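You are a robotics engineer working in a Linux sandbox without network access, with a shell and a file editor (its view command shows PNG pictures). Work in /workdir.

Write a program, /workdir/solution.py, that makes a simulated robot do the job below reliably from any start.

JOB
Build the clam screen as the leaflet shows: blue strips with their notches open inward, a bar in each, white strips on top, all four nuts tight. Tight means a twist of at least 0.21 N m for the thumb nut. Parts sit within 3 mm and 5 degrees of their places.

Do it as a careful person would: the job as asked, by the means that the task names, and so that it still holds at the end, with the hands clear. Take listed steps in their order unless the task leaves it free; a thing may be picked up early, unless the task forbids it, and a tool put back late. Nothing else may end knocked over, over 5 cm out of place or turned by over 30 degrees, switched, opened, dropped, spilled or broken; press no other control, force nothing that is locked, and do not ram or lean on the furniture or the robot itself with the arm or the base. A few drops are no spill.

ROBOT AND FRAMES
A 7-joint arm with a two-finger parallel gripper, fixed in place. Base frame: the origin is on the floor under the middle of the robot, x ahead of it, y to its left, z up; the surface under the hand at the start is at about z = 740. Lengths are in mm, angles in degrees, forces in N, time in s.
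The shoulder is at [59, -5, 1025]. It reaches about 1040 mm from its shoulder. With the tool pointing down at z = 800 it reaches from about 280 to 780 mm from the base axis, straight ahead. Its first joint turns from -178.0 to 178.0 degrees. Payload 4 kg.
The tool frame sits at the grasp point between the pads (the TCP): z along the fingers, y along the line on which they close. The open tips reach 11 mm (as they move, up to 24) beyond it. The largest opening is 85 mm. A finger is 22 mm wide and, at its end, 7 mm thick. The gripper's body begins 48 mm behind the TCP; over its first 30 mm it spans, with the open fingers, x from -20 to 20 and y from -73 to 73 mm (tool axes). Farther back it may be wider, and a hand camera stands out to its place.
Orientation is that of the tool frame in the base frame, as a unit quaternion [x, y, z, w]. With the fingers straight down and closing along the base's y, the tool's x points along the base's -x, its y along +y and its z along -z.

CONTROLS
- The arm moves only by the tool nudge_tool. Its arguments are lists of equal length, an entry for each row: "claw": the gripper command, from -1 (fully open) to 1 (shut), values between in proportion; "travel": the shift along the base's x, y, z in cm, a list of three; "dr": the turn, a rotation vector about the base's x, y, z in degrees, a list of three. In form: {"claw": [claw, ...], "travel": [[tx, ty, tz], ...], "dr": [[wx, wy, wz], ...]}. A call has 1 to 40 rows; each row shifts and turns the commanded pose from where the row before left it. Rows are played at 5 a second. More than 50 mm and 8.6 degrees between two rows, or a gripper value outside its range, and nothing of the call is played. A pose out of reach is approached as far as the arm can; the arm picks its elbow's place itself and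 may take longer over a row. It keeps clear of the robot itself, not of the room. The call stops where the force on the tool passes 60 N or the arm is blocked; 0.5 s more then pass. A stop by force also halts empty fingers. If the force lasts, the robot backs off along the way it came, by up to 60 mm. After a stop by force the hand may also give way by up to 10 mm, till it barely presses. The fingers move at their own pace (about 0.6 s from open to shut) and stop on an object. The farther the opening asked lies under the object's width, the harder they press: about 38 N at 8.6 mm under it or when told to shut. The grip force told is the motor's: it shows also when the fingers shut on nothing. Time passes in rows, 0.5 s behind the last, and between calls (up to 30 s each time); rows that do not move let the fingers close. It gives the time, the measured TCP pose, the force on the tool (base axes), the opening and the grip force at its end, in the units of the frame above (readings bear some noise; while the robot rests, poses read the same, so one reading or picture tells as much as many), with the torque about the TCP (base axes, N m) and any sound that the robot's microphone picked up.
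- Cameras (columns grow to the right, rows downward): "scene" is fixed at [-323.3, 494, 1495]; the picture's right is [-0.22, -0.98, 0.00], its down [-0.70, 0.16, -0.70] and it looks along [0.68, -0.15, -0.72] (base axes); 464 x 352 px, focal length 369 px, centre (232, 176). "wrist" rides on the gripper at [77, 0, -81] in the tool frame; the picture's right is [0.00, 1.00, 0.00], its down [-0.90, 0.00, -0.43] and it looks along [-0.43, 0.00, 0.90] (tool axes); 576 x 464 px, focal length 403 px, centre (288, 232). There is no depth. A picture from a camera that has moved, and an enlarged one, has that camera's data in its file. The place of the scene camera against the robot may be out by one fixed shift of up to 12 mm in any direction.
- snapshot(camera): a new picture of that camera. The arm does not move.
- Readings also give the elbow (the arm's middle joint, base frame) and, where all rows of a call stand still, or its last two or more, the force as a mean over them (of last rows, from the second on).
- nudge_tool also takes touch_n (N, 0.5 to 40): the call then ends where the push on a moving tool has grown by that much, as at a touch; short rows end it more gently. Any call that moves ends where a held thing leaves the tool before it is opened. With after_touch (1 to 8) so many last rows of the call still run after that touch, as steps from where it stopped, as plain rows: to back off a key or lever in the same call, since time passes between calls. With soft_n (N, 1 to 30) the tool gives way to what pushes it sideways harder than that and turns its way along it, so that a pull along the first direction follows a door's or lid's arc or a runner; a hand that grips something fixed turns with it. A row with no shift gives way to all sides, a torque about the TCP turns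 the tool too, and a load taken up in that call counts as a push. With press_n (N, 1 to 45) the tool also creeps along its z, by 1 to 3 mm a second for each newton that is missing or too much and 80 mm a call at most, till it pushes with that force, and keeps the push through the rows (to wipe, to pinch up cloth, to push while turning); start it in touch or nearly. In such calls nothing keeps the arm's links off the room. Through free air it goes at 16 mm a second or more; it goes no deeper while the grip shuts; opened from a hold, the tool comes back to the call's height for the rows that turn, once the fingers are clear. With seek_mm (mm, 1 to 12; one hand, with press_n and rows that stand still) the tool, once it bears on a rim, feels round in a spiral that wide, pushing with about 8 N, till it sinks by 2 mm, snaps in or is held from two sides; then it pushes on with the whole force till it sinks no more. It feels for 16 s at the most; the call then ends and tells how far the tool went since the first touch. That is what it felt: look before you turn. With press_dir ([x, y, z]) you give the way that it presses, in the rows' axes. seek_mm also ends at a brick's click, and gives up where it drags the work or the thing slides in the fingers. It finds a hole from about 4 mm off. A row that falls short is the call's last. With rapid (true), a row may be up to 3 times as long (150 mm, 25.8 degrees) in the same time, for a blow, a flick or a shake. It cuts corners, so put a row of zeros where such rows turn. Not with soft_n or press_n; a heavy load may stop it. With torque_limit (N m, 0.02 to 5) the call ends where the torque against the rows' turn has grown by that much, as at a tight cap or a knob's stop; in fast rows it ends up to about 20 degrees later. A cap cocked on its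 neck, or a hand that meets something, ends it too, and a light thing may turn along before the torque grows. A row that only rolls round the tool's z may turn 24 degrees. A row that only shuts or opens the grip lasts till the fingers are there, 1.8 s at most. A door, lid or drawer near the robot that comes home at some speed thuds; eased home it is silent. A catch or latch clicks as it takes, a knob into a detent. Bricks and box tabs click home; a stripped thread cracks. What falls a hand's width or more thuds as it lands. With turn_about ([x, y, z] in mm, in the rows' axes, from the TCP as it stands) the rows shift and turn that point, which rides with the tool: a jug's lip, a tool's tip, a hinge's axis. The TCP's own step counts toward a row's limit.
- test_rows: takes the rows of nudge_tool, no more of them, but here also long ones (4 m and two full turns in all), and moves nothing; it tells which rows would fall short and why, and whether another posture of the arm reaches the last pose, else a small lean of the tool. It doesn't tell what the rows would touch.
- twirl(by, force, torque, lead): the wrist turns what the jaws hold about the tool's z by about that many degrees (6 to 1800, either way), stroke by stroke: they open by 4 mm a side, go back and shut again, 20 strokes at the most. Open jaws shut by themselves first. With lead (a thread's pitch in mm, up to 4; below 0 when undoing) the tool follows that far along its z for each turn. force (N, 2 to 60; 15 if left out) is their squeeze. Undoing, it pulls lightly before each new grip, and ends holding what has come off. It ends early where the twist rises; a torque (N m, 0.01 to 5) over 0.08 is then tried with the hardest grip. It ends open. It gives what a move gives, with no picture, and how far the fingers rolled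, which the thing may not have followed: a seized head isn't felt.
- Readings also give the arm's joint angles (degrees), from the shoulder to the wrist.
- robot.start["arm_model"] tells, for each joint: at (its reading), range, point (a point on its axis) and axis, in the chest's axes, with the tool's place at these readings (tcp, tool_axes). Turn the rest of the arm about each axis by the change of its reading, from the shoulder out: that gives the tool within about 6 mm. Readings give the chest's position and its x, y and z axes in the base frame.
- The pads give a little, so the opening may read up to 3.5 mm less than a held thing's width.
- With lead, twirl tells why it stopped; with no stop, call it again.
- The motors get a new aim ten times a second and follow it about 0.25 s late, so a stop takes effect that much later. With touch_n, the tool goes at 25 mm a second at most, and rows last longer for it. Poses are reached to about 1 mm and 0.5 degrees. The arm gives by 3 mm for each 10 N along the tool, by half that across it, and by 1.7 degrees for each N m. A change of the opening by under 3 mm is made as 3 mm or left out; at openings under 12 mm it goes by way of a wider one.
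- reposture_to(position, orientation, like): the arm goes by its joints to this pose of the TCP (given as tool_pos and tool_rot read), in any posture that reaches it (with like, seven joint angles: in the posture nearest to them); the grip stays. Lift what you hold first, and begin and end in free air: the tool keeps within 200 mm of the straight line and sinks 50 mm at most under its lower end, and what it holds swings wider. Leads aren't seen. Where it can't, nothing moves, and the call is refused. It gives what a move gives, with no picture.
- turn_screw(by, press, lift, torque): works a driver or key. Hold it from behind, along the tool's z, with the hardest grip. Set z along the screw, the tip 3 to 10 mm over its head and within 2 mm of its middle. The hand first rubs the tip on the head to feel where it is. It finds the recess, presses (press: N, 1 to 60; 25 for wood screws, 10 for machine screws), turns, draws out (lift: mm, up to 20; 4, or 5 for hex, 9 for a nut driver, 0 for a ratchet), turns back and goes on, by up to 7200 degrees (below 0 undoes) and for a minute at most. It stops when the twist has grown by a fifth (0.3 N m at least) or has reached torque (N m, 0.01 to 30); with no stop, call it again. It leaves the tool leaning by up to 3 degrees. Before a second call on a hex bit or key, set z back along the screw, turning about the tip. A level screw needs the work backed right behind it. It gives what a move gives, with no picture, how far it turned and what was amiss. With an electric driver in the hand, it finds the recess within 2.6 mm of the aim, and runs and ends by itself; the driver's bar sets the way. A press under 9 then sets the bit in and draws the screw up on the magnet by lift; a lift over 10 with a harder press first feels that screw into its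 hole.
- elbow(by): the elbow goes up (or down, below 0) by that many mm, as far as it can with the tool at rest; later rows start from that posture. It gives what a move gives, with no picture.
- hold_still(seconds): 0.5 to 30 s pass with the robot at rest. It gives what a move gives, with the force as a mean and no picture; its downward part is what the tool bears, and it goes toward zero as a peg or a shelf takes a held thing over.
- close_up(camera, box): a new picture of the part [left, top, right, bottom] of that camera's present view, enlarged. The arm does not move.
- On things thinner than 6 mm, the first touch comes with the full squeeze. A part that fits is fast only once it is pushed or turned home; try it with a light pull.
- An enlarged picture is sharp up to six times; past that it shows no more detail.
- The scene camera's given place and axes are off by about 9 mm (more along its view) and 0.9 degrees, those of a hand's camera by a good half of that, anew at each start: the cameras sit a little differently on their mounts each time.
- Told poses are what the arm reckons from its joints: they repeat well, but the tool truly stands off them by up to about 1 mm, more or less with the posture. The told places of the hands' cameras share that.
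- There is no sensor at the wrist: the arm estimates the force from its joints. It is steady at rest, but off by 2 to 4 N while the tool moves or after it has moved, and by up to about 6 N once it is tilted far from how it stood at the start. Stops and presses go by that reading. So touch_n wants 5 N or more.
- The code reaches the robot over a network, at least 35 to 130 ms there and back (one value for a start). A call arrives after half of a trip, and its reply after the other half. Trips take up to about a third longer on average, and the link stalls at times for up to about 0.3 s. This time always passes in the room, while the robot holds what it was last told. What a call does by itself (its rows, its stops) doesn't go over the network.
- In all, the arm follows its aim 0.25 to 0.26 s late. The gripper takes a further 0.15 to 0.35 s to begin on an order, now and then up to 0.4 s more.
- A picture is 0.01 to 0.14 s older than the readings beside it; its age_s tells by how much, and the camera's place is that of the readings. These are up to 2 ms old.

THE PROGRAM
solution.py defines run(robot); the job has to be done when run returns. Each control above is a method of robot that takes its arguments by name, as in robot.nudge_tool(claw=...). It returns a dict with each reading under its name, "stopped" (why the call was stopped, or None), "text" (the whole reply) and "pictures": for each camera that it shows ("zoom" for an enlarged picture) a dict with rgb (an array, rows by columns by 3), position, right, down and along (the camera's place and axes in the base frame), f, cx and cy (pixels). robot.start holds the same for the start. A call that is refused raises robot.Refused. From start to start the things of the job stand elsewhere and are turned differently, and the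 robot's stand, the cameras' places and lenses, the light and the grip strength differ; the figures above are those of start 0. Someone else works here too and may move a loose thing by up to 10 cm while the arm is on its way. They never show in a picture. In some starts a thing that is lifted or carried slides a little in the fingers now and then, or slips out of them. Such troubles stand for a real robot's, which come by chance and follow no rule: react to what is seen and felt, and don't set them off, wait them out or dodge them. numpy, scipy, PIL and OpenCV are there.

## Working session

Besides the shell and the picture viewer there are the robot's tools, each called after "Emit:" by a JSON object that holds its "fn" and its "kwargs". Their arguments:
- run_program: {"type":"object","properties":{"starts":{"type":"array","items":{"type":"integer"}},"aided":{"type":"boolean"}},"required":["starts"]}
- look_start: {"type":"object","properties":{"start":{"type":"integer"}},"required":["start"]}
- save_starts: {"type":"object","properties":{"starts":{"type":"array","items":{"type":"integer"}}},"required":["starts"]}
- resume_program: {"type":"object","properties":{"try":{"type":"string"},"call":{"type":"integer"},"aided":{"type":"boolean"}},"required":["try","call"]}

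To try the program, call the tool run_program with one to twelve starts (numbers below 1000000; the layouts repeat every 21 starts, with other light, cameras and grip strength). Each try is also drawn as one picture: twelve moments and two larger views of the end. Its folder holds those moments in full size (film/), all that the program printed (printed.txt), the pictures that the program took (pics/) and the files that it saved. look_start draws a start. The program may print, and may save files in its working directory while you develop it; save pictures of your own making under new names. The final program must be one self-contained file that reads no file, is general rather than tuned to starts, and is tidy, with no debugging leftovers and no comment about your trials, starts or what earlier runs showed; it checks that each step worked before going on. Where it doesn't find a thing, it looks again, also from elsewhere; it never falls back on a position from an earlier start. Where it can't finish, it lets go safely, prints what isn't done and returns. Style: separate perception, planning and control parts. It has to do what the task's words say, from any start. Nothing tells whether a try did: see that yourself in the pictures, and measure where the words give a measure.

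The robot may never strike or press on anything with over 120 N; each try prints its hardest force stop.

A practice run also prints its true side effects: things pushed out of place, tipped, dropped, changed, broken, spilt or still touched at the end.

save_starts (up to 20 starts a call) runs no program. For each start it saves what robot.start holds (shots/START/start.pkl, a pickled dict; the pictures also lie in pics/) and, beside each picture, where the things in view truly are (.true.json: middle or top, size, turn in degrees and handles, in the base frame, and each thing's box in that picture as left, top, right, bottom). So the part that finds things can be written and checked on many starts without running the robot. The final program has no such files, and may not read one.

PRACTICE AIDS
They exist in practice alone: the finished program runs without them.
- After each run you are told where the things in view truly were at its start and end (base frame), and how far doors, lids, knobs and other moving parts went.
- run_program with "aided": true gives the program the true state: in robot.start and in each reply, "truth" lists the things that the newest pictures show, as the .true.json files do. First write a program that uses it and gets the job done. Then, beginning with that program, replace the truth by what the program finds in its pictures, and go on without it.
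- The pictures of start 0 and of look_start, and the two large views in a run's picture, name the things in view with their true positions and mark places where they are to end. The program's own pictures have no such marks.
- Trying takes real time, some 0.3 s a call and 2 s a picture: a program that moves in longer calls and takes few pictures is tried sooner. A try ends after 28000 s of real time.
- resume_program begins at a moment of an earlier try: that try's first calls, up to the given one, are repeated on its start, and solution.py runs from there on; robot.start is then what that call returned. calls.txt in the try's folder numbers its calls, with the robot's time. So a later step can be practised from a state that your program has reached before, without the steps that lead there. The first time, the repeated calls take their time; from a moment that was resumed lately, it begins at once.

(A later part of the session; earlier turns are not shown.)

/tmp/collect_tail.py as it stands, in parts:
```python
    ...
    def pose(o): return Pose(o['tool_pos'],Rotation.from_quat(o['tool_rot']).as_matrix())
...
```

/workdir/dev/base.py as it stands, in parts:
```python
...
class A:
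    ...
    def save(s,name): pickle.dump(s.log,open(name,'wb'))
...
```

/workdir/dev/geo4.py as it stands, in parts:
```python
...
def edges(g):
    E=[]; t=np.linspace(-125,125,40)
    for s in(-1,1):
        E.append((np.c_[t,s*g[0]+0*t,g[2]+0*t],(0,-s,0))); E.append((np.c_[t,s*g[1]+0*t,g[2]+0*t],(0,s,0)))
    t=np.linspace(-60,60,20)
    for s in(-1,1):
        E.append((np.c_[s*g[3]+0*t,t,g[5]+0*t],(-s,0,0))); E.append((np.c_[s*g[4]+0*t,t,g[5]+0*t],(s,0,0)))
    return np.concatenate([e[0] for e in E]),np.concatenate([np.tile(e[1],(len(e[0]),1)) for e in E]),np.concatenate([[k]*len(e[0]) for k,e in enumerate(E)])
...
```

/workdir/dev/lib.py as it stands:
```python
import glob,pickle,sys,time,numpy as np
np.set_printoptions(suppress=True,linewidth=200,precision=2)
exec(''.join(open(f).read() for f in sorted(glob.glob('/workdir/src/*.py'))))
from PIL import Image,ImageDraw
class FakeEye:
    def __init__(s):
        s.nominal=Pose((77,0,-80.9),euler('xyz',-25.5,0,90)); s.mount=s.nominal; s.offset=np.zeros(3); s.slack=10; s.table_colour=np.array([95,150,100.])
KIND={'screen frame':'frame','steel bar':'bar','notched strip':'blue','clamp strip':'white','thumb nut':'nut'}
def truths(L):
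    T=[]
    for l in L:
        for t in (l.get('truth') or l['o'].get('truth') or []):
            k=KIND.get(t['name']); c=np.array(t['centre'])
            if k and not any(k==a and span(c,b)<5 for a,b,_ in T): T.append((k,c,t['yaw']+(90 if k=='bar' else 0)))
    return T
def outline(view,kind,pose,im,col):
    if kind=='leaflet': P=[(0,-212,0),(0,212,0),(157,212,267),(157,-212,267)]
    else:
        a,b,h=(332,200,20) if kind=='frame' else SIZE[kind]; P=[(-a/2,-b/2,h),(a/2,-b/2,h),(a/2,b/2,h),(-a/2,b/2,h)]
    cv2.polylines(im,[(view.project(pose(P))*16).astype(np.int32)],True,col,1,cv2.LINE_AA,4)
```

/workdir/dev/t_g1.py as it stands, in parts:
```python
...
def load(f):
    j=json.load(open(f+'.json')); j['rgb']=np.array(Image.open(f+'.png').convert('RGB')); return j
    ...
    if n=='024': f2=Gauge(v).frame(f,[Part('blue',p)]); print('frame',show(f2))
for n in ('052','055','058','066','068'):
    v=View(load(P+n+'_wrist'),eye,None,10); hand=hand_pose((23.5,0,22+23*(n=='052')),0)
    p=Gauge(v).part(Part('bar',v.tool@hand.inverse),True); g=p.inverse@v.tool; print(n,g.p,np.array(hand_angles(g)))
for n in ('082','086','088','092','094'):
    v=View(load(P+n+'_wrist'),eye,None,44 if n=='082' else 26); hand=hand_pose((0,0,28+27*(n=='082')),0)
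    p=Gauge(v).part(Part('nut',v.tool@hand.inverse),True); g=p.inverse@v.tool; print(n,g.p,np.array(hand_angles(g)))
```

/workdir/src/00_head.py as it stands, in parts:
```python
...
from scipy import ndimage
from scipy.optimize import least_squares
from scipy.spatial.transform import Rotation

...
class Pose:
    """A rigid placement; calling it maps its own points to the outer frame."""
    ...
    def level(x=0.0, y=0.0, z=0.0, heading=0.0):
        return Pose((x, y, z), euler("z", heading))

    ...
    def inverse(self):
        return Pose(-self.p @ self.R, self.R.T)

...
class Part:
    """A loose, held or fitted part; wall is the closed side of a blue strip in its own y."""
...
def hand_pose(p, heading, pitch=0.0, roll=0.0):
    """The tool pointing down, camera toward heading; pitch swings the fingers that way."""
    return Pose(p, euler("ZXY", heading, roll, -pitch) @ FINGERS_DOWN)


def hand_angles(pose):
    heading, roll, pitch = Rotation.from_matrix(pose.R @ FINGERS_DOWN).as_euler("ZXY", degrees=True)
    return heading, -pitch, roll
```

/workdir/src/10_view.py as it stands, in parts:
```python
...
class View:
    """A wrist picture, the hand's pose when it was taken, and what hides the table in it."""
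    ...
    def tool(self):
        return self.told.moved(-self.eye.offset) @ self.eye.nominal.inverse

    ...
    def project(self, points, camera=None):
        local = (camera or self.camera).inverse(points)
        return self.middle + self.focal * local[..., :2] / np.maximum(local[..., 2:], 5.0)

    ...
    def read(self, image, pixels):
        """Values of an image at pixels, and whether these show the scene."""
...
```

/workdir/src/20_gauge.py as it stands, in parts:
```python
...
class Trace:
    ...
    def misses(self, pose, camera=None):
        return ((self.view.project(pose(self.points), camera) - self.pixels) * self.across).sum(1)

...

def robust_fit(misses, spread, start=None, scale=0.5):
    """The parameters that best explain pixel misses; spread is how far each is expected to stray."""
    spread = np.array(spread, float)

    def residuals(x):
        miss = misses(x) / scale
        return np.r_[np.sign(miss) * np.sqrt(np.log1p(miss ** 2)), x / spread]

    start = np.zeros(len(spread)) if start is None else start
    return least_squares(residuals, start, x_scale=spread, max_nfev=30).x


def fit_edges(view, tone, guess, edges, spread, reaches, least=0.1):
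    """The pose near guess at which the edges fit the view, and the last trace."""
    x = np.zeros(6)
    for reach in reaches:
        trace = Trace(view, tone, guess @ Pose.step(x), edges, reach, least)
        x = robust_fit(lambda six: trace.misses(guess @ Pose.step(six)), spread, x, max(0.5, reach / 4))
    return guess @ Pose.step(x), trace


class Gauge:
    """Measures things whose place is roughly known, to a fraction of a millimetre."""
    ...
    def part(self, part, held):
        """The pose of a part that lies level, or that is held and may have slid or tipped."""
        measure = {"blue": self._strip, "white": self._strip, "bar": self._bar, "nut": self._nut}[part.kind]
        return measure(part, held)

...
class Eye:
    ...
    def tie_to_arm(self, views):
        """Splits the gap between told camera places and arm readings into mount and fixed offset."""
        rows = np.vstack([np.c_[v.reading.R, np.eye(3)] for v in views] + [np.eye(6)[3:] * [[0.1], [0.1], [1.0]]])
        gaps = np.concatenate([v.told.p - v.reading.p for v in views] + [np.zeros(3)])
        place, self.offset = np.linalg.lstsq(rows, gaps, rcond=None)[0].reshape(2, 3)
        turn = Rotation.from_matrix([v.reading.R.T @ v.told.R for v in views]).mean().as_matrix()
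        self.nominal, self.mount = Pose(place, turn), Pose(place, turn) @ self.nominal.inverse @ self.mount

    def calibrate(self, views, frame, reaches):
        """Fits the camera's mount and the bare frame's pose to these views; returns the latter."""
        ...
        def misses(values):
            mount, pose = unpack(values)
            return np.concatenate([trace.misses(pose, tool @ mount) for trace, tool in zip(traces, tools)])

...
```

View /tmp/a.png

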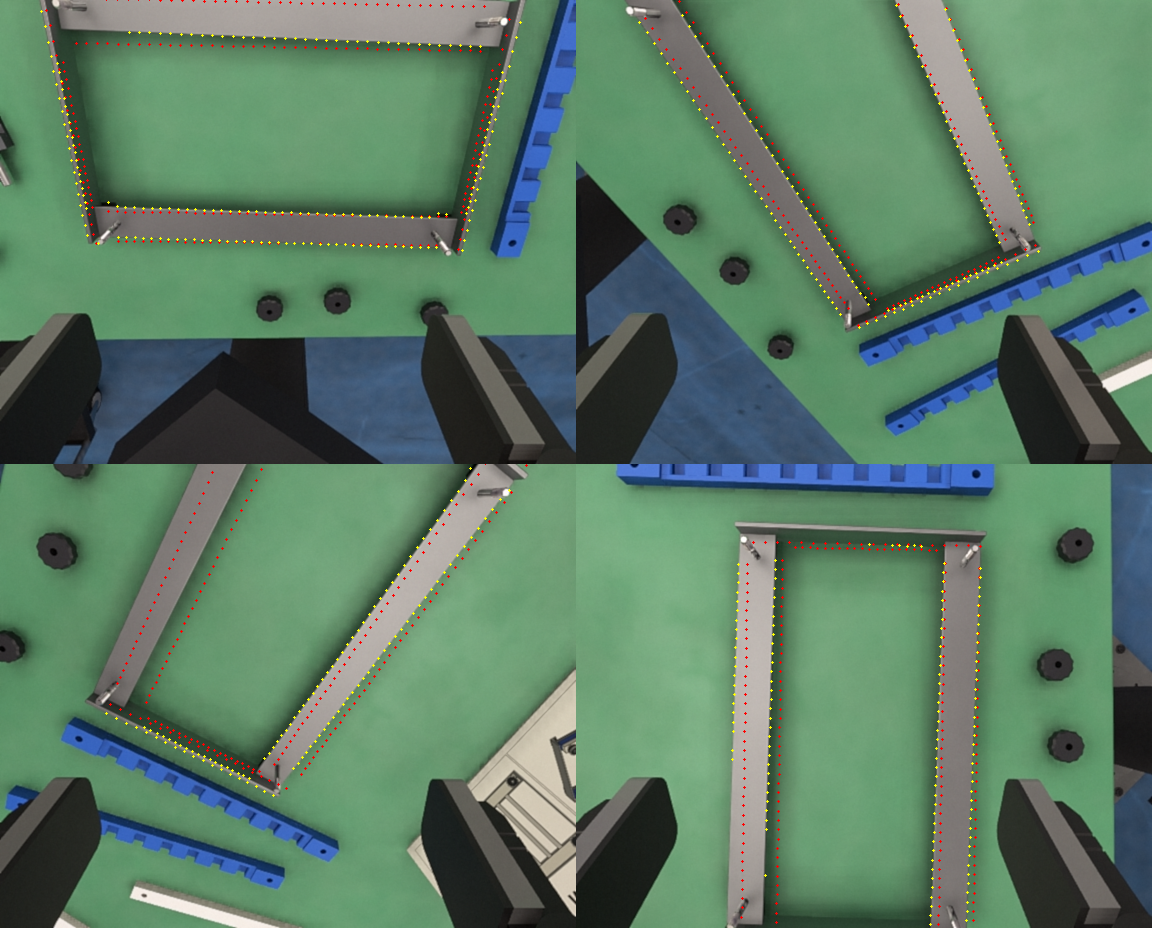

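```bash
cd /workdir && cat > /tmp/d1.py <<'EOF'
exec(open('/workdir/dev/lib.py').read())
def show(p): return np.r_[p.p,Rotation.from_matrix(p.R).as_euler('ZYX',degrees=True)]
L=pickle.load(open('runs/005_start0/log_geo.pkl','rb'))
eye=Eye.__new__(Eye); eye.__dict__.update(FakeEye().__dict__)
V=[View(L[i]['pic'],eye,Pose(L[i]['p'],L[i]['R']),85) for i in (0,1,2,5,7)]
eye.tie_to_arm(V); print(eye.offset,eye.nominal.p)
f=Pose.level(431,377,740,-47)
_ls=least_squares
def least_squares(*a,**k):
    r=_ls(*a,**k); print(r.nfev,r.status,round(r.cost,1),r.x); return r
for n in range(1,6):
    try: f=eye.calibrate(V[:n],f,(16,8,4,2,1))
    except Trouble as e: print(e)
    print(n,show(eye.nominal.inverse@eye.mount),show(f))
EOF
python3 /tmp/d1.py
```

```text
[ 0.67  0.32 -0.25] [ 76.8   -0.03 -81.15]
2 2 86.6 [ 0.  0.  0.  0.  0. -0. -0.  0. -0.]
2 2 126.6 [ 0.  0.  0.  0.  0. -0. -0.  0. -0.]
2 2 49.0 [-0.  0.  0.  0. -0. -0. -0.  0. -0.]
2 2 38.7 [-0.  0.  0. -0. -0. -0. -0.  0. -0.]
2 2 36.2 [-0.  0.  0. -0. -0. -0. -0.  0. -0.]
the frame looks different from view to view
1 [-0.  0.  0. -0.  0.  0.] [431. 377. 740. -47.   0.   0.]
2 2 170.1 [ 0.  0.  0.  0.  0. -0.  0. -0. -0.]
2 2 266.9 [ 0.  0.  0.  0.  0. -0.  0. -0. -0.]
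2 2 115.9 [ 0.  0.  0.  0.  0. -0.  0. -0. -0.]
2 2 52.7 [ 0.  0. -0.  0.  0. -0.  0. -0. -0.]
2 2 46.7 [ 0.  0. -0.  0.  0. -0.  0. -0. -0.]
the frame looks different from view to view
2 [ 0.  0. -0. -0.  0.  0.] [431. 377. 740. -47.   0.   0.]
2 2 300.1 [ 0.  0. -0.  0.  0. -0.  0. -0. -0.]
2 2 337.5 [ 0. -0.  0.  0.  0.  0.  0. -0. -0.]
2 2 119.0 [ 0. -0. -0.  0.  0. -0.  0. -0. -0.]
2 2 54.1 [ 0.  0. -0.  0.  0. -0.  0. -0. -0.]
2 2 48.2 [ 0.  0. -0.  0.  0. -0.  0. -0. -0.]
the frame looks different from view to view
3 [ 0.  0. -0. -0.  0.  0.] [431. 377. 740. -47.   0.   0.]
2 2 427.7 [ 0.  0. -0.  0.  0. -0.  0. -0. -0.]
2 2 410.8 [ 0.  0. -0.  0.  0.  0.  0. -0. -0.]
2 2 163.8 [ 0.  0. -0. -0.  0.  0.  0.  0. -0.]
2 2 74.7 [ 0.  0. -0. -0.  0.  0.  0.  0.  0.]
2 2 67.8 [ 0.  0. -0. -0.  0.  0.  0.  0.  0.]
the frame looks different from view to view
4 [ 0.  0. -0.  0.  0. -0.] [431. 377. 740. -47.   0.   0.]
2 2 565.3 [ 0.  0. -0.  0.  0.  0.  0. -0. -0.]
2 2 483.8 [ 0. -0. -0.  0.  0.  0.  0. -0.  0.]
2 2 197.7 [ 0. -0. -0.  0.  0.  0.  0. -0.  0.]
2 2 95.4 [ 0. -0. -0.  0.  0.  0.  0.  0.  0.]
2 2 90.8 [ 0. -0. -0.  0.  0.  0.  0.  0. -0.]
the frame looks different from view to view
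5 [ 0. -0. -0.  0.  0.  0.] [431. 377. 740. -47.   0.   0.]
```

```bash
cd /workdir && python3 - <<'EOF'
s=open('src/20_gauge.py').read()
a=s.index('def robust_fit'); b=s.index('def fit_edges')
s=s[:a]+'''def robust_fit(misses, spread, start, scale):
    """The parameters that best explain pixel misses; spread is how far each is expected to stray."""
    spread, x = np.array(spread, float), np.array(start, float)
    for _ in range(3):
        miss = misses(x)
        slopes = np.array([(misses(x + step) - miss) / 1e-3 for step in np.diag(spread * 1e-3)]).T
        change = np.zeros(len(x))
        for _ in range(4):
            weighted = slopes.T / (scale ** 2 + (miss + slopes @ change) ** 2)
            change = -np.linalg.solve(weighted @ slopes + np.eye(len(x)), weighted @ miss + x / spread)
        x += change * spread
    return x


'''+s[b:]
open('src/20_gauge.py','w').write(s)
h=open('src/00_head.py').read().replace('from scipy.optimize import least_squares\n','')
open('src/00_head.py','w').write(h)
EOF
python3 dev/t_g1.py
```

```text
[ 0.67  0.32 -0.25] [ 76.8   -0.03 -81.15]
[(0.7333170487315915, array([441.15, 371.11, 740.  , 132.  ,   0.  ,   0.  ]))]
1 [-0.06 -4.24 10.36 -0.05 -0.08 -0.26] [433.91 379.65 740.   -48.1    0.     0.  ] 0.0
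2 [ 7.49  1.03 12.86 -0.09 -0.1  -0.22] [434.99 370.5  740.   -48.07   0.     0.  ] 0.0
3 [ 6.99  1.34 12.9  -0.08 -0.02 -0.17] [435.07 370.44 740.   -48.05   0.     0.  ] 0.0
4 [ 7.    0.91 12.69 -0.32  0.04 -0.22] [435.03 370.54 740.   -47.78   0.     0.  ] 0.0
5 [ 6.7   0.67 12.5  -0.29  0.09 -0.25] [435.19 370.43 740.   -47.82   0.     0.  ] 0.0
11 [435.55 370.58 740.   -47.77   0.     0.  ]
13 [435.35 370.76 740.   -47.86   0.     0.  ]
15 [435.14 370.63 740.   -47.85   0.     0.  ]
17 [435.31 370.64 740.   -47.75   0.     0.  ]
19 [435.04 371.05 740.   -47.79   0.     0.  ]
21 [435.13 371.17 740.   -47.86   0.     0.  ]
017 [77.89 -0.2  25.8 ] [ 0.15 -0.41  0.09] holes in frame [218.33 191.37  75.58 220.12 -94.62  73.53] 0.02
020 [77.92 -0.23 25.91] [ 0.16 -0.49  0.1 ] holes in frame [218.7  191.55  75.65 220.23 -94.43  72.96] 0.01
022 [77.92 -0.27 25.79] [ 0.15 -0.56  0.11] holes in frame [ 139.72   20.34   80.57 -146.23   21.86   75.65] 0.01
024 [77.93 -0.26 25.92] [ 0.13 -0.33  0.19] holes in frame [ 143.3    60.34   66.52 -142.69   61.55   63.79] 0.01
frame [435.36 370.58 740.   -47.71   0.     0.  ]
027 [77.89 -0.23 25.58] [ 0.12 -0.4   0.14] holes in frame [ 142.68   85.29   63.14 -143.3    86.48   60.12] 0.01
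029 [77.88 -0.24 25.65] [ 0.1  -0.31  0.11] holes in frame [ 142.95   85.46   58.17 -143.03   86.59   55.56] 0.02
031 [77.88 -0.23 25.62] [ 0.08 -0.29  0.11] holes in frame [ 143.75   85.37   52.87 -142.24   86.07   50.49] 0.01
033 [77.86 -0.18 25.42] [ 0.03 -0.09  0.1 ] holes in frame [ 143.61   84.93   47.85 -142.39   85.68   46.34] 0.02
035 [78.78 -0.35 21.29] [-0.32 -2.51 -0.01] holes in frame [ 142.33   86.04   32.6  -143.53   85.11   23.74] 0.02
052 [23.37 -1.8  45.  ] [0.32 0.   0.  ]
055 [23.42 -0.32 22.  ] [ 0.44  0.   -0.  ]
058 [23.36 -0.19 22.  ] [ 0.37 -0.   -0.  ]
066 [23.52 -0.54 22.  ] [0.76 0.   0.  ]Traceback (most recent call last):
  File "/workdir/dev/t_g1.py", line 23, in <module>
    p=Gauge(v).part(Part('bar',v.tool@hand.inverse),True); g=p.inverse@v.tool; print(n,g.p,np.array(hand_angles(g)))
  File "<string>", line 508, in part
  File "<string>", line 581, in _bar
Trouble: the bar's edges don't fit
```

```bash
cd /workdir && cat >> dev/lib.py <<'EOF'

TRACES=[]
_Trace=Trace
class Trace(_Trace):
    def __init__(s,view,tone,pose,edges,reach,least=0.1):
        super().__init__(view,tone,pose,edges,reach,least); s.pose,s.edges=pose,edges; TRACES[:]=[s]
def overlay(v,z=1):
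    im=cv2.resize(v.rgb.astype(np.uint8),None,fx=z,fy=z,interpolation=cv2.INTER_CUBIC)
    cs,_=cv2.findContours(cv2.resize(v.clear,None,fx=z,fy=z,interpolation=cv2.INTER_NEAREST),cv2.RETR_LIST,cv2.CHAIN_APPROX_SIMPLE); cv2.drawContours(im,cs,-1,(255,0,255),1)
    for tr in TRACES:
        for p in tr.view.project(tr.pose(tr.edges[:,0])): cv2.circle(im,tuple(((p+.5)*z-.5).clip(-1e4,1e4).round().astype(int).tolist()),1,(255,0,0),-1)
        for p in tr.pixels: cv2.circle(im,tuple(((p+.5)*z-.5).round().astype(int).tolist()),1,(255,255,0),-1)
    TRACES.clear()
    return im
def sheet(ims,cols,f='/tmp/a.png'):
    ims=list(ims)+[np.zeros_like(ims[0])]*(-len(ims)%cols)
    Image.fromarray(np.vstack([np.hstack(ims[i:i+cols]) for i in range(0,len(ims),cols)])).save(f)
EOF
python3 - <<'EOF'
s=open('/workdir/dev/t_g1.py').read()
a=s.index("for n in ('052'")
s=s[:a]+'''ims=[]
for n in ('052','055','058','066','068'):
    v=View(load(P+n+'_wrist'),eye,None,10+14*(n=='052')); hand=hand_pose((23.5,0,22+23*(n=='052')),0)
    try: p=Gauge(v).part(Part('bar',v.tool@hand.inverse),True); g=p.inverse@v.tool; print(n,g.p,np.array(hand_angles(g)))
    except Trouble as e: print(n,e)
    ims.append(overlay(v))
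for n in ('082','086','088','092','094'):
    v=View(load(P+n+'_wrist'),eye,None,44 if n=='082' else 26); hand=hand_pose((0,0,28+27*(n=='082')),0)
    try: p=Gauge(v).part(Part('nut',v.tool@hand.inverse),True); g=p.inverse@v.tool; print(n,g.p,np.array(hand_angles(g)))
    except Trouble as e: print(n,e)
    ims.append(overlay(v))
sheet([ims[i] for i in (0,2,4,5,6,8)],3)
'''
open('/workdir/dev/t_g1.py','w').write(s)
EOF
python3 dev/t_g1.py | tail -10
```

```text
052 [23.37 -1.83 45.  ] [0.33 0.   0.  ]
055 [23.42 -0.32 22.  ] [ 0.44  0.   -0.  ]
058 [23.36 -0.19 22.  ] [ 0.37 -0.   -0.  ]
066 [23.52 -0.54 22.  ] [0.76 0.   0.  ]
068 the bar's edges don't fit
082 [ 0.5  0.3 55. ] [ 0. -0.  0.]
086 [ 0.16 -0.17 28.  ] [-0. -0.  0.]
088 [ 0.14 -0.17 28.  ] [-0. -0.  0.]
092 [ 0.17 -0.08 28.  ] [ 0. -0.  0.]
094 [ 0.08 -0.09 28.  ] [ 0. -0.  0.]
```

View /tmp/a.png

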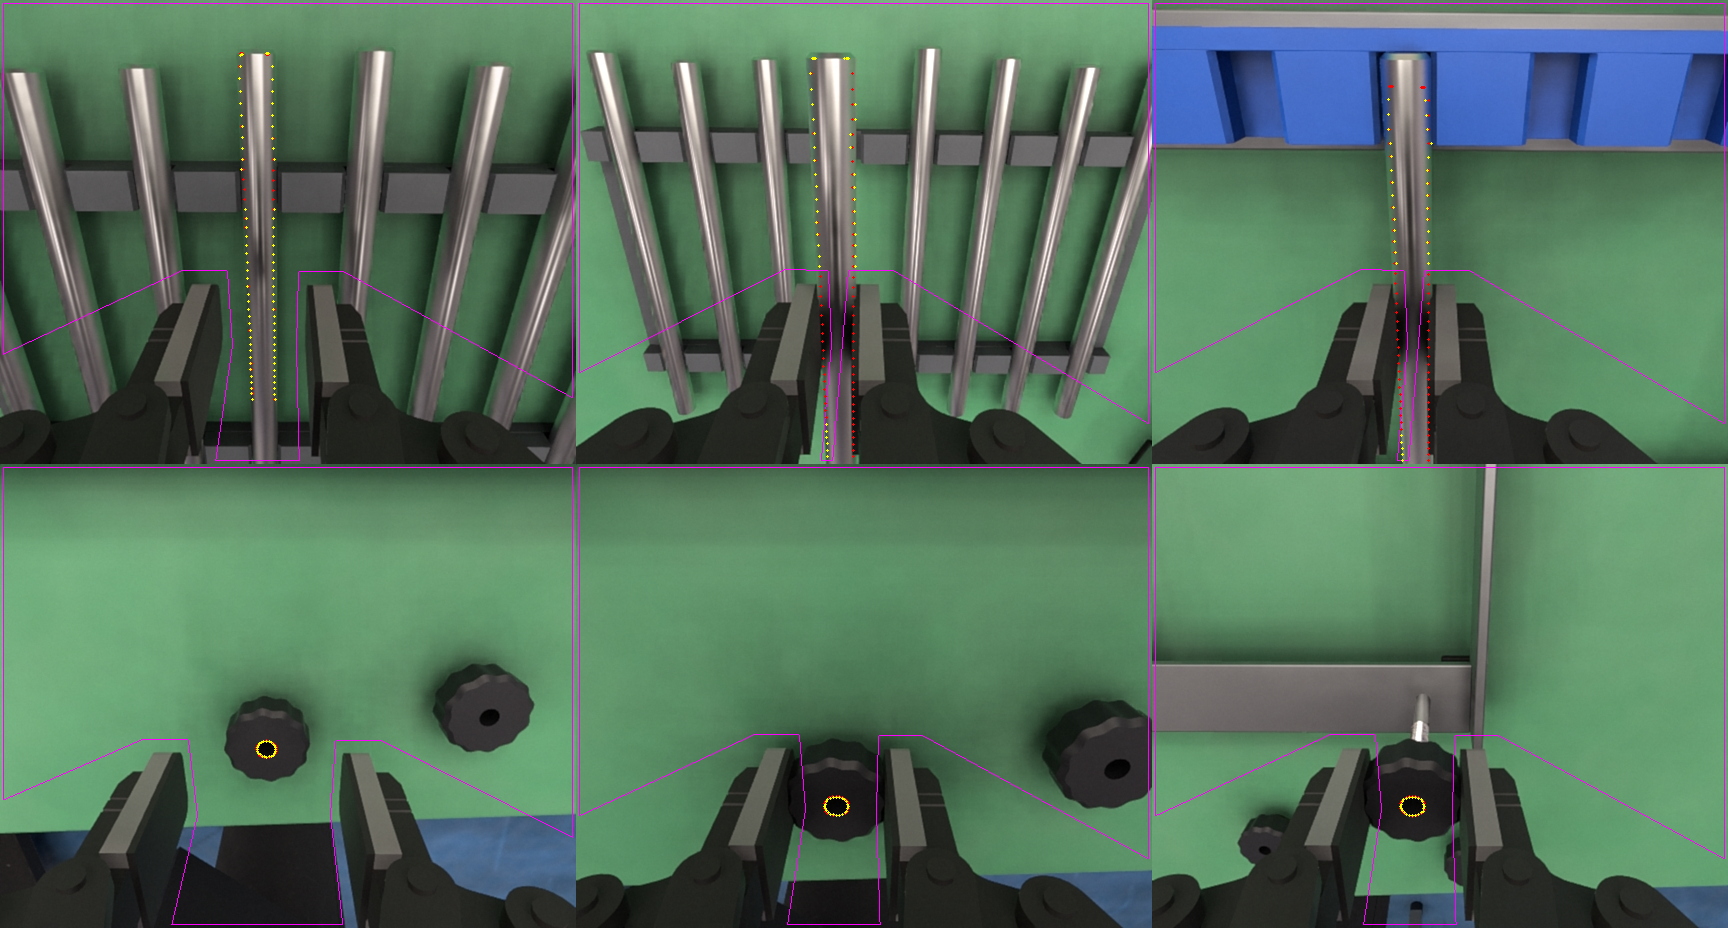

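```bash
cd /workdir && cat dev/base.py && cat solution.py | sed -n '150,400p'; cat /tmp/collect_tail.py; ls runs/006_start0; cut -c1-220 runs/006_start0/printed.txt | head -120
```

```text
import numpy as np, time, pickle
from scipy.spatial.transform import Rotation as Rot
from PIL import Image
np.set_printoptions(suppress=True, linewidth=200)
def down(yaw,tilt=0):
    """tool pointing down, camera side (tool x) toward heading yaw; tilt>0: fingers point toward +x"""
    c,s=np.cos(np.radians(yaw)),np.sin(np.radians(yaw))
    return np.array([[c,s,0],[s,-c,0],[0,0,-1.]])@Rot.from_euler('y',tilt,degrees=True).as_matrix()
class A:
    def __init__(s,robot):
        s.r=robot; s.last=robot.start; s.claw=-1; s.log=[]
        s.upd(s.last); s.sync()
    def sync(s): s.cp=s.p.copy(); s.cR=s.R.copy()
    def upd(s,o):
        s.last=o
        s.p=np.array(o['tool_pos'],float); s.R=Rot.from_quat(o['tool_rot']).as_matrix()
        return o
    def show(s,tag=''):
        o=s.last
        print(tag,'t',o['time'],'cmd',np.round(s.cp,1),'err',np.round(s.p-s.cp,1),np.round(Rot.from_matrix(s.R@s.cR.T).as_rotvec(degrees=True),2),o['stopped'],o['joint angles'],o['wrist_force'],o['wrist_torque'],o['width'])
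    def go(s,p,R=None,step=45,rest=0,tag='go',**kw):
        R=s.cR if R is None else R
        d=np.array(p,float)-s.cp; w=Rot.from_matrix(R@s.cR.T).as_rotvec(degrees=True)
        n=int(max(1,np.ceil(np.linalg.norm(d)/step),np.ceil(np.linalg.norm(w)/8)))
        o=s.r.nudge_tool(claw=[s.claw]*(n+rest),travel=[list(d/n/10)]*n+[[0,0,0]]*rest,dr=[list(w/n)]*n+[[0,0,0]]*rest,**kw)
        s.cp=np.array(p,float); s.cR=R
        s.upd(o); s.show(tag)
        if o['stopped']: print(o['text']); s.sync()
        return o
    def repo(s,p,R,like=None):
        kw={} if like is None else dict(like=list(like))
        o=s.upd(s.r.reposture_to(position=list(map(float,p)),orientation=list(Rot.from_matrix(R).as_quat()),**kw)); s.cp=np.array(p,float); s.cR=R; s.show('repo'); return o
    def hold(s,t=0.5):
        s.upd(s.r.hold_still(seconds=t)); s.show('hold')
    def grip(s,w):
        s.claw=float(np.clip(1-2*w/85,-1,1))
        o=s.upd(s.r.nudge_tool(claw=[s.claw],travel=[[0,0,0]],dr=[[0,0,0]]))
        print('grip',w,o['width'],o['grasp_force']); return o
    def snap(s,tag,box=None):
        o=s.r.snapshot(camera='wrist') if box is None else s.r.close_up(camera='wrist',box=box)
        p=list(o['pictures'].values())[0]
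        s.log.append(dict(tag=tag,pic=p,p=s.p,R=s.R,cp=s.cp,cR=s.cR,q=s.last['joint angles'],w=s.last['width'])); return p
    def save(s,name): pickle.dump(s.log,open(name,'wb'))
SH=np.array([60.,0.])
def wrap(a): return (a+180)%360-180
def azim(p): return np.degrees(np.arctan2(p[1]-SH[1],p[0]-SH[0]))
class B(A):
    def home(s):
        az=azim(s.p); rel=0
        r=np.hypot(*(s.p[:2]-SH))
        s.repo(s.p,down(az),[az,30,0,90,0,60,0]); s.h=az; s.rel=0; s.t=0
    def to(s,p,h=None,t=None,rest=0,tag='to',step=45,**kw):
        p=np.array(p,float); h=s.h if h is None else h; t=s.t if t is None else t
        rel=wrap(h-azim(p)); h0=azim(s.cp)+s.rel; h1=azim(p)+rel
        n=int(max(1,np.ceil(np.linalg.norm(p-s.cp)/step),np.ceil(np.hypot(h1-h0,t-s.t)/8)))
        tr=[];dr=[];R=s.cR
        for k in range(1,n+1):
            Rn=down(h0+(h1-h0)*k/n,s.t+(t-s.t)*k/n); dr.append(list(Rot.from_matrix(Rn@R.T).as_rotvec(degrees=True))); R=Rn
            tr.append(list((p-s.cp)/n/10))
        tr+=[[0,0,0]]*rest; dr+=[[0,0,0]]*rest
        for i in range(0,len(tr),40):
            o=s.upd(s.r.nudge_tool(claw=[s.claw]*len(tr[i:i+40]),travel=tr[i:i+40],dr=dr[i:i+40],**kw))
        s.cp=p; s.cR=R; s.h=h1; s.rel=rel; s.t=t; s.show(tag)
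        if o['stopped'] or 'commanded pose is now' in o['text']:
            print(o['text'].split('\n')[-1]); s.sync()
        elif np.linalg.norm(s.p-s.cp)>5 and not kw:
            print(o['text']); raise RuntimeError('short')
        return o
        L.append(dict(pic=s['pictures']['wrist'],o={k:v for k,v in o.items() if k!='pictures'},truth=s.get('truth')))
    pickle.dump(L,open('survey.pkl','wb'))
import pickle
def run(robot):
    L=[]
    def pose(o): return Pose(o['tool_pos'],Rotation.from_quat(o['tool_rot']).as_matrix())
    o=robot.start; L.append(dict(pic=o['pictures']['wrist'],o={k:v for k,v in o.items() if k!='pictures'}))
    def st(az,r,z,pitch,rel=0): return hand_pose(np.r_[60,0,z]+r*unit(az),az+rel,pitch)
    def rows(P): return dict(claw=[-1]*(len(P)-1),travel=[list((b.p-a.p)/10) for a,b in zip(P,P[1:])],dr=[list(a.turn_to(b)) for a,b in zip(P,P[1:])])
    p=pose(o); az0=bearing(p.p-[60,0,0]); q7=o['joint angles'][6]
    a=np.array([az0,span(p.p,[60,0]),p.p[2],0,q7+wrap(p.heading-az0-q7)])
    far=(560,1290,34,0); near=(490,1220,16,0)
    for k,b in enumerate([(az,)+far for az in (80,48,16,-16)]+[(az,)+near for az in (0,32,64,96)]):
        b=np.array(b,float)
        P=[st(*(a+(b-a)*t)) for t in np.linspace(0,1,28 if k==0 else 9)]; P+=[P[-1]]; a=b
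        o=robot.nudge_tool(**rows(P))
        s=robot.snapshot(camera='wrist')
        L.append(dict(pic=s['pictures']['wrist'],o={k:v for k,v in o.items() if k!='pictures'},truth=s.get('truth')))
    pickle.dump(L,open('survey.pkl','wb'))
calls.txt
film
film.png
pics
printed.txt
solution.py
repo t 8.1 cmd [ 446.1  141.2 1030.8] err [-0.5 -0.4 -0.1] [0.21 0.15 0.19] None [9.3, 15.9, -13.7, 91.1, 3.6, 73.5, -3.3] [0.2, 3.1, 1.3] [-0.51, 0.07, -0.03] 85.2
to t 10.3 cmd [676.2 292.7 900. ] err [ 0.4 -0.5  0.1] [ 0.    0.   -0.01] None [21.9, 62.0, -14.0, 31.7, 12.4, 87.2, 13.4] [-0.4, 2.4, 1.8] [-0.43, 0.04, 0.01] 85.2
grip 38 38.4 0.1
to t 13.3 cmd [675.5 292.7 790. ] err [ 0.6 -0.8 -0.3] [-0.04  0.11 -0.01] None [21.2, 66.6, -13.2, 42.2, 12.8, 72.3, 12.1] [0.5, 2.3, 2.2] [-0.46, 0.21, 0.07] 38.4
to t 14.1 cmd [675.5 292.7 794. ] err [ 0.6 -0.7  0.3] [0.   0.   0.13] None [21.2, 66.2, -13.3, 42.0, 12.7, 72.8, 12.2] [0.2, 2.2, 0.2] [-0.35, 0.18, 0.04] 38.4
to t 15.2 cmd [674.8 293.5 790.3] err [ 0.4 -0.3 -0.7] [-0.04  0.11  0.13] None [21.4, 66.5, -13.2, 42.2, 12.7, 72.3, 12.0] [-2.3, 2.3, 1.9] [-0.31, -0.23, 0.08] 38.4
to t 16.0 cmd [674.8 293.5 794.3] err [-0.  -0.3  0.7] [0.   0.   0.13] None [21.4, 66.1, -13.2, 42.2, 12.7, 72.7, 12.0] [-0.2, 1.1, 0.2] [-0.13, 0.12, 0.08] 38.4
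to t 17.2 cmd [675.1 292.9 790.7] err [-0.1 -0.2 -0.2] [-0.04  0.11  0.13] None [21.3, 66.4, -13.2, 42.4, 12.7, 72.3, 12.0] [0.8, 1.8, -1.3] [-0.33, 0.18, 0.13] 38.4
to t 18.8 cmd [675.  292.7 765.5] err [ 0.7  0.4 -0.3] [-0.04  0.11  0.13] None [21.3, 68.2, -12.9, 43.1, 12.8, 69.8, 11.9] [-0.9, 3.4, 0.8] [-0.58, -0.04, 0.14] 38.4
grip 0 21.9 37.9
to t 21.5 cmd [675.  292.7 840.5] err [0.2 0.3 0.1] [-0.04  0.11  0.13] None [21.6, 63.6, -13.2, 39.0, 12.1, 78.3, 12.7] [-0.1, 4.6, -1.0] [-0.6, 0.04, -0.03] 21.9
hold t 24.1 cmd [675.  292.7 840.5] err [0.7 0.1 0.4] [0.   0.   0.13] None [21.6, 63.6, -13.2, 39.0, 12.1, 78.2, 12.7] [-0.5, 4.6, 0.9] [-0.57, -0.07, 0.0] 21.9
to t 27.2 cmd [500. 330. 845.] err [ 0.3 -0.5  1.1] [-0.26 -0.01 -0.16] None [41.0, 43.5, 7.5, 80.4, -5.9, 56.7, -80.4] [-0.5, 1.6, 1.3] [-0.44, -0.07, -0.15] 21.9
to t 28.5 cmd [532.5 353.7 832. ] err [-0.3 -0.   0.3] [ 0.1  -0.05 -0.16] None [40.5, 49.1, 7.4, 71.4, -6.4, 59.8, -80.3] [-0.8, 2.3, -1.4] [-0.4, -0.05, -0.01] 21.9
to t 29.8 cmd [550.3 370.5 828. ] err [-0.1  0.3  0.4] [ 0.1  -0.05 -0.05] None [40.5, 52.5, 7.5, 64.7, -6.7, 63.1, -80.8] [-1.2, 1.7, 0.1] [-0.37, -0.12, -0.03] 21.9
to t 30.6 cmd [550.2 370.8 823.4] err [ 0.1 -0.1  0.1] [ 0.1  -0.05 -0.05] None [40.5, 52.8, 7.5, 64.9, -6.7, 62.5, -80.8] [-2.2, 3.5, -1.3] [-0.64, -0.25, 0.11] 21.9
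to t 31.5 cmd [550.2 370.8 818.4] err [ 0.3 -0.6  0.3] [ 0.    0.   -0.05] None [40.4, 53.2, 7.4, 65.1, -6.8, 62.0, -80.6] [-0.2, 2.1, 0.9] [-0.41, 0.09, 0.04] 21.9
to t 32.4 cmd [550.2 370.8 813.4] err [ 0.4 -0.9  0. ] [ 0.1  -0.05 -0.16] None [40.4, 53.6, 7.4, 65.4, -6.8, 61.3, -80.6] [0.2, 2.6, 1.4] [-0.47, 0.14, 0.1] 21.9
to t 34.5 cmd [550.2 370.8 780. ] err [ 0.2  0.  12. ] [ 0.85  0.5  -0.16] stopped in row 1: the force on the tool changed by as much as was asked; the commanded pose now lies on the row's line, as far along as the tool 
stopped in row 1: the force on the tool changed by as much as was asked; the commanded pose now lies on the row's line, as far along as the tool got
grip 36 36.4 0.0
to t 36.8 cmd [550.4 370.8 862. ] err [ 0.5 -0.5  0. ] [-1.06 -0.41 -0.2 ] None [41.3, 50.7, 8.5, 61.9, -6.0, 68.1, -81.6] [-0.9, 3.0, -1.8] [-0.58, -0.07, -0.01] 36.4
to t 39.8 cmd [436.  370.9 950. ] err [ 0.7 -0.7  0.2] [ 0.36 -0.97 -0.23] None [35.7, 20.8, -12.9, 107.2, 15.6, 27.4, -17.2] [-0.8, 1.3, 0.5] [-0.29, 0.12, -0.04] 36.4
to t 42.5 cmd [190. 660. 900.] err [ 0.6 -0.6 -1.6] [ 0.58 -0.6  -0.05] None [74.4, 59.0, -15.6, 38.9, 14.1, 82.7, -28.3] [-0.5, 1.3, 2.0] [-0.02, 0.03, 0.0] 36.4
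grip 24 24.5 0.0
to t 45.2 cmd [201.4 673.5 790. ] err [ 1.1 -0.4 -1. ] [ 0.63 -0.7  -0.05] None [73.8, 67.1, -14.5, 41.4, 14.6, 72.0, -28.0] [0.9, 3.2, -0.4] [-0.36, 0.12, 0.1] 24.5
to t 46.0 cmd [201.4 673.5 794. ] err [ 1.  -0.6 -0.4] [ 0.63 -0.7  -0.05] None [73.8, 66.7, -14.5, 41.4, 14.5, 72.4, -28.0] [1.9, 1.7, -0.3] [-0.27, 0.35, 0.01] 24.5
to t 47.2 cmd [200.2 674.  791. ] err [ 1.1 -1.2 -0.6] [ 0.63 -0.7  -0.05] None [73.9, 66.9, -14.5, 41.5, 14.6, 72.1, -28.1] [-0.6, 2.8, 1.0] [-0.55, 0.08, 0.08] 24.5
to t 47.9 cmd [200.2 674.  795. ] err [ 1.  -1.3 -1. ] [ 0.63 -0.7  -0.05] None [73.9, 66.7, -14.5, 41.3, 14.5, 72.5, -28.1] [0.1, 2.5, -0.8] [-0.46, 0.17, 0.02] 24.5
to t 49.1 cmd [200.3 674.7 790.6] err [ 1.1 -0.9 -0.6] [ 0.63 -0.7  -0.05] None [74.0, 67.1, -14.4, 41.1, 14.5, 72.2, -28.0] [-1.0, 2.5, -0.1] [-0.33, -0.02, 0.0] 24.5
to t 50.8 cmd [201.4 673.8 767. ] err [-0.8  0.5 -0.1] [ 0.63 -0.7  -0.05] None [74.1, 68.6, -14.2, 42.0, 14.6, 69.9, -28.3] [-1.9, 1.1, 3.1] [-0.08, -0.03, 0.14] 24.5
grip 0 10.0 38.2
to t 53.5 cmd [201.4 673.8 842. ] err [-0.4  0.   0.3] [ 0.63 -0.7  -0.05] None [74.3, 64.2, -14.4, 37.6, 13.8, 78.5, -27.3] [0.2, 0.8, -0.2] [-0.16, 0.21, 0.23] 10.0
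to t 55.9 cmd [463.8 375.2 845. ] err [ 0.7 -0.7  0.2] [ 0.44 -0.81  0.3 ] None [34.4, 44.2, -14.9, 81.0, 12.8, 55.6, -10.0] [-0.4, 3.0, -0.8] [-0.35, 0.13, -0.06] 10.0
to t 57.3 cmd [463.1 375.2 800. ] err [-0.4 -0.3 -0.3] [ 0.22 -0.9   0.3 ] None [35.2, 47.8, -13.7, 83.3, 13.9, 49.7, -11.1] [1.1, 1.4, -0.8] [-0.26, 0.05, 0.1] 10.0
to t 58.1 cmd [463.1 375.2 804. ] err [ 0.6 -0.3 -0.1] [ 0.29 -0.75  0.3 ] None [35.1, 47.6, -13.8, 83.0, 13.7, 50.3, -10.9] [0.0, 2.8, -0.9] [-0.37, 0.07, -0.18] 10.0
to t 59.2 cmd [463.6 375.5 800.3] err [ 0.1 -0.2 -0.4] [ 0.22 -0.9   0.3 ] None [35.2, 47.9, -13.7, 83.0, 13.8, 49.9, -11.0] [0.1, 1.9, -1.5] [-0.25, 0.07, 0.16] 10.0
to t 60.0 cmd [463.6 375.5 804.3] err [ 0.3 -0.2 -0.1] [ 0.33 -0.86  0.3 ] None [35.2, 47.6, -13.8, 82.9, 13.7, 50.4, -10.9] [-0.1, 2.9, -1.1] [-0.45, 0.12, -0.04] 10.0
to t 61.2 cmd [463.  375.4 800.4] err [-0.3  0.2 -1. ] [ 0.22 -0.9   0.2 ] None [35.3, 48.0, -13.7, 83.1, 13.8, 49.8, -11.1] [0.8, 2.2, 0.7] [-0.29, 0.19, 0.15] 10.0
to t 62.9 cmd [462.7 375.6 778. ] err [0.4 0.  7.8] [ 0.22 -0.9   0.2 ] stopped in row 1: the force on the tool changed by as much as was asked; the commanded pose now lies on the row's line, as far along as the tool got
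stopped in row 1: the force on the tool changed by as much as was asked; the commanded pose now lies on the row's line, as far along as the tool got
grip 22 21.9 0.0
to t 65.2 cmd [463.1 375.6 855.8] err [ 0.2 -0.7 -0.2] [ 0.47  0.06 -0.21] None [34.2, 43.8, -15.1, 79.7, 11.8, 57.9, -9.6] [-0.2, 1.6, -0.5] [-0.36, 0.01, -0.03] 21.9
to t 67.0 cmd [298.4 253.8 870. ] err [ 0.2 -1.1 -0.5] [ 0.47  0.06 -0.06] None [32.2, 21.3, -17.8, 119.5, 9.3, 40.1, -14.1] [-0.8, 3.7, 0.5] [-0.57, 0.1, 0.02] 21.9
grip 44 44.0 0.0
to t 69.6 cmd [297.8 253.8 795. ] err [ 0.2 -0.4 -0.5] [ 0.47  0.06 -0.06] None [36.5, 31.2, -13.0, 124.1, 14.5, 25.9, -18.9] [1.2, 2.2, 0.3] [-0.24, 0.27, 0.03] 44.0
to t 70.4 cmd [297.8 253.8 799. ] err [ 0.1 -0.4 -0.3] [ 0.47  0.06 -0.06] None [36.2, 30.6, -13.3, 123.9, 14.3, 26.6, -18.7] [-2.8, 2.7, 0.2] [-0.35, -0.25, 0.06] 44.0
to t 71.5 cmd [297.5 254.2 795.5] err [ 0.3 -1.2 -0.5] [ 0.47  0.06 -0.06] None [36.5, 31.2, -13.0, 124.0, 14.5, 26.0, -18.9] [1.9, 2.1, 2.4] [-0.31, 0.37, 0.01] 44.0
to t 72.3 cmd [297.5 254.2 799.5] err [ 0.4 -0.7 -1. ] [ 0.53  0.21 -0.06] None [36.3, 30.6, -13.3, 123.9, 14.3, 26.6, -18.7] [-0.7, 3.7, 1.4] [-0.55, 0.03, -0.02] 44.0
to t 73.5 cmd [297.4 255.  795.5] err [ 0.6 -0.7 -0.1] [ 0.47  0.06 -0.06] None [36.6, 31.1, -13.1, 123.9, 14.4, 26.1, -18.9] [1.4, 2.0, 0.0] [-0.35, 0.34, 0.19] 44.0
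to t 75.2 cmd [298.  254.3 768.4] err [-0.7 -0.3 -0.4] [ 0.43  0.16 -0.06] None [38.5, 35.1, -10.6, 125.0, 16.0, 20.9, -20.3] [-0.7, 1.8, 1.2] [-0.24, 0.13, 0.09] 44.0
grip 0 26.0 37.8
to t 78.3 cmd [298.  254.3 848.4] err [-0.2  0.1  0.3] [ 0.39  0.27 -0.16] None [33.4, 24.0, -16.8, 120.8, 10.7, 36.3, -15.6] [-0.5, 0.7, -0.1] [-0.03, -0.05, -0.01] 26.0
to t 79.8 cmd [469.  207.9 848. ] err [ 0.3 -0.5 -0.6] [ 0.49  0.31 -0.06] None [16.0, 34.8, -15.5, 100.0, 11.3, 46.7, 5.2] [-1.1, 2.5, 0.1] [-0.41, -0.19, 0.08] 26.0
to t 81.0 cmd [468.3 207.9 832. ] err [-0.3 -0.2 -0.1] [ 0.43  0.16 -0.06] None [16.6, 36.2, -14.9, 101.1, 11.9, 44.2, 4.6] [-0.3, 1.1, 0.1] [-0.25, 0.02, 0.09] 26.0
to t 82.6 cmd [468.  207.7 816.9] err [0.3 0.  2.5] [ 0.43  0.16 -0.16] stopped in row 1: the force on the tool changed by as much as was asked; the commanded pose now lies on the row's line, as far along as the tool got
stopped in row 1: the force on the tool changed by as much as was asked; the commanded pose now lies on the row's line, as far along as the tool got
time: 82.6
tool_pos: [468.3, 207.7, 819.4]
tool_rot: [0.934, 0.357, 0.0, -0.004]
wrist_force: [-0.3, 3.6, 1.0]
wrist_torque: [-0.57, -0.09, 0.01]
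width: 26.0
grasp_force: 38.0
joint angles: [16.9, 37.4, -14.4, 101.7, 12.4, 42.3, 4.1]
elbow: [305.0, 69.1, 1360.0]
joints allow a turn about the tool's z of: [250.0, -220.0]
chest position: [0.1, -0.0, 1024.7]
chest axes: [[1.0, 0.0, 0.0], [0.0, 1.0, 0.0], [0.0, 0.0, 1.0]]
stopped in row 1: the force on the tool changed by as much as was asked; the commanded pose now lies on the row's line, as far along as the tool got
time: 131.9
tool_pos: [467.6, 208.5, 817.3]
tool_rot: [-0.355, 0.935, -0.001, 0.007]
wrist_force: [-1.4, 1.0, 0.5]
mean force: [-1.51, 1.01, 0.47]
wrist_torque: [-0.09, -0.09, 0.12]
width: 38.8
grasp_force: 0.2
joint angles: [52.5, 40.6, 39.1, 104.0, -34.0, 46.8, -134.8]
elbow: [234.2, 216.1, 1341.1]
chest position: [0.1, -0.0, 1024.7]
chest axes: [[1.0, 0.0, 0.0], [0.0, 1.0, 0.0], [0.0, 0.0, 1.0]]
fingers rolled: 720.0
strokes: 5
time: 191.2
tool_pos: [467.7, 210.1, 815.4]
tool_rot: [0.073, 0.997, -0.007, -0.002]
wrist_force: [-1.7, 2.1, 0.8]
mean force: [-2.0, 1.77, 0.75]
wrist_torque: [-0.37, -0.23, -0.01]
width: 39.3
grasp_force: 0.2
joint angles: [61.0, 47.2, 54.5, 102.8, -45.5, 55.6, -175.5]
elbow: [219.1, 268.9, 1307.0]
chest position: [0.1, -0.0, 1024.7]
chest axes: [[1.0, 0.0, 0.0], [0.0, 1.0, 0.0], [0.0, 0.0, 1.0]]
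fingers rolled: 770.0
strokes: 5
time: 259.5
tool_pos: [466.8, 210.6, 814.0]
tool_rot: [-0.695, 0.719, -0.003, -0.009]
wrist_force: [-0.5, 1.5, 0.6]
mean force: [-0.39, 1.53, 0.5]
wrist_torque: [-0.23, -0.05, 0.03]
width: 39.3
grasp_force: 0.1
joint angles: [46.2, 39.5, 28.4, 102.1, -24.1, 45.6, -97.8]
elbow: [251.1, 190.1, 1348.1]
chest position: [0.1, -0.0, 1024.7]
chest axes: [[1.0, 0.0, 0.0], [0.0, 1.0, 0.0], [0.0, 0.0, 1.0]]
fingers rolled: 660.0
strokes: 6
stopped: the twist at the wrist rose to the torque asked for
time: 271.5
tool_pos: [467.1, 210.8, 813.9]
tool_rot: [-0.645, 0.764, -0.002, -0.008]
wrist_force: [-1.1, 1.9, 2.3]
mean force: [-1.14, 1.98, 2.1]
wrist_torque: [-0.32, -0.1, 0.03]
width: 39.3
```

```bash
cd /workdir && python3 - <<'EOF'
import pickle,numpy as np
np.set_printoptions(suppress=True,precision=3,linewidth=200)
s=pickle.load(open('shots/0/start.pkl','rb'))
print(s.keys()); 
import pprint; pprint.pprint(s['arm_model']); print(s['joint angles'], s['chest position'])
EOF
ls shots; cat shots/0/pics/*wrist*.true.json | head -50
```

```text
dict_keys(['stopped', 'text', 'time', 'tool_pos', 'tool_rot', 'wrist_force', 'wrist_torque', 'width', 'grasp_force', 'joint angles', 'elbow', 'chest position', 'chest axes', 'pictures', 'arm_model'])
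{'at': [-15.31, 22.13, -50.18, 90.4, 17.43, 75.59, 142.89],
 'axis': [[0.0, 0.0, 1.0],
          [0.264, 0.9645, 0.0],
          [-0.3634, 0.0995, -0.9263],
          [-0.5171, 0.8055, 0.2894],
          [-0.7724, -0.5848, 0.2477],
          [-0.6039, 0.7971, -0.001],
          [-0.0016, 0.0, 1.0]],
 'point': [[60.0, 0.0, -128.4],
           [58.6, -5.2, 0.0],
           [133.3, -32.3, 194.9],
           [206.5, -48.1, 391.6],
           [364.2, 79.0, 341.8],
           [445.9, 141.1, 315.6],
           [446.1, 141.2, 148.1]],
 'range': [[-175.0, 175.0],
           [-126.0, 126.0],
           [-175.0, 175.0],
           [2.0, 145.0],
           [-175.0, 175.0],
           [-117.0, 117.0],
           [-175.0, 175.0]],
 'slides': [False, False, False, False, False, False, False],
 'tcp': [446.3, 141.2, 6.1],
 'tool_axes': [[-1.0, -0.0006, -0.0016],
               [-0.0006, 1.0, 0.0],
               [0.0016, 0.0, -1.0]]}
[-15.3, 22.1, -50.2, 90.4, 17.4, 75.6, 142.9] [0.1, -0.0, 1024.7]
0
1
10
1006
11
12
13
14
15
16
17
18
19
2
2027
21
22
27
3
4
42
48
5
6
7
8
9
{"time_s": 0.0, "things": [{"name": "screen frame", "centre": [434.0, 371.0, 769.0], "size": [332.0, 200.0, 58.0], "yaw": -48.0, "tilt": 0, "foot_top_z": [740.0, 797.0], "box": [325, 0, 576, 311]}, {"name": "steel bar", "centre": [112.0, 705.0, 750.0], "size": [10.0, 183.0, 10.0], "yaw": -34.0, "tilt": 0, "foot_top_z": [745.0, 755.0]}, {"name": "steel bar", "centre": [135.0, 685.0, 750.0], "size": [10.0, 183.0, 10.0], "yaw": -34.0, "tilt": 0, "foot_top_z": [745.0, 755.0]}, {"name": "steel bar", "centre": [161.0, 669.0, 750.0], "size": [10.0, 183.0, 10.0], "yaw": -34.0, "tilt": 0, "foot_top_z": [745.0, 755.0]}, {"name": "steel bar", "centre": [187.0, 656.0, 750.0], "size": [10.0, 183.0, 10.0], "yaw": -34.0, "tilt": 0, "foot_top_z":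 [745.0, 755.0]}, {"name": "steel bar", "centre": [213.0, 639.0, 750.0], "size": [10.0, 183.0, 10.0], "yaw": -34.0, "tilt": 0, "foot_top_z": [745.0, 755.0]}, {"name": "steel bar", "centre": [236.0, 620.0, 750.0], "size": [10.0, 183.0, 10.0], "yaw": -34.0, "tilt": 0, "foot_top_z": [745.0, 755.0]}, {"name": "steel bar", "centre": [259.0, 601.0, 750.0], "size": [10.0, 183.0, 10.0], "yaw": -34.0, "tilt": 0, "foot_top_z": [745.0, 755.0]}, {"name": "steel bar", "centre": [285.0, 585.0, 750.0], "size": [10.0, 183.0, 10.0], "yaw": -34.0, "tilt": 0, "foot_top_z": [745.0, 755.0]}, {"name": "notched strip", "centre": [618.0, 240.0, 748.0], "size": [316.0, 22.0, 15.0], "yaw": 43.0, "tilt": 0, "foot_top_z": [740.0, 755.0], "box": [263, 179, 427, 357]}, {"name": "clamp strip", "centre": [831.0, 216.0, 745.0], "size": [316.0, 22.0, 10.0], "yaw": -130.0, "tilt": 0, "foot_top_z": [740.0, 750.0], "box": [236, 364, 410, 464]}, {"name": "notched strip", "centre": [660.0, 154.0, 748.0], "size": [316.0, 22.0, 15.0], "yaw": 51.0, "tilt": 0, "foot_top_z": [740.0, 755.0], "box": [162, 235, 401, 403]}, {"name": "clamp strip", "centre": [760.0, -23.0, 745.0], "size": [316.0, 22.0, 10.0], "yaw": 24.0, "tilt": 0, "foot_top_z": [740.0, 750.0], "box": [54, 284, 215, 464]}, {"name": "thumb nut", "centre": [297.0, 253.0, 748.0], "size": [28.0, 28.0, 17.0], "yaw": -73.0, "tilt": 0, "foot_top_z": [740.0, 757.0]}, {"name": "thumb nut", "centre": [352.0, 211.0, 748.0], "size": [28.0, 28.0, 17.0], "yaw": 87.0, "tilt": 0, "foot_top_z": [740.0, 757.0], "box": [352, 0, 391, 25]}, {"name": "thumb nut", "centre": [147.0, 496.0, 748.0], "size": [28.0, 28.0, 17.0], "yaw": -32.0, "tilt": 0, "foot_top_z": [740.0, 757.0]}]}
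```

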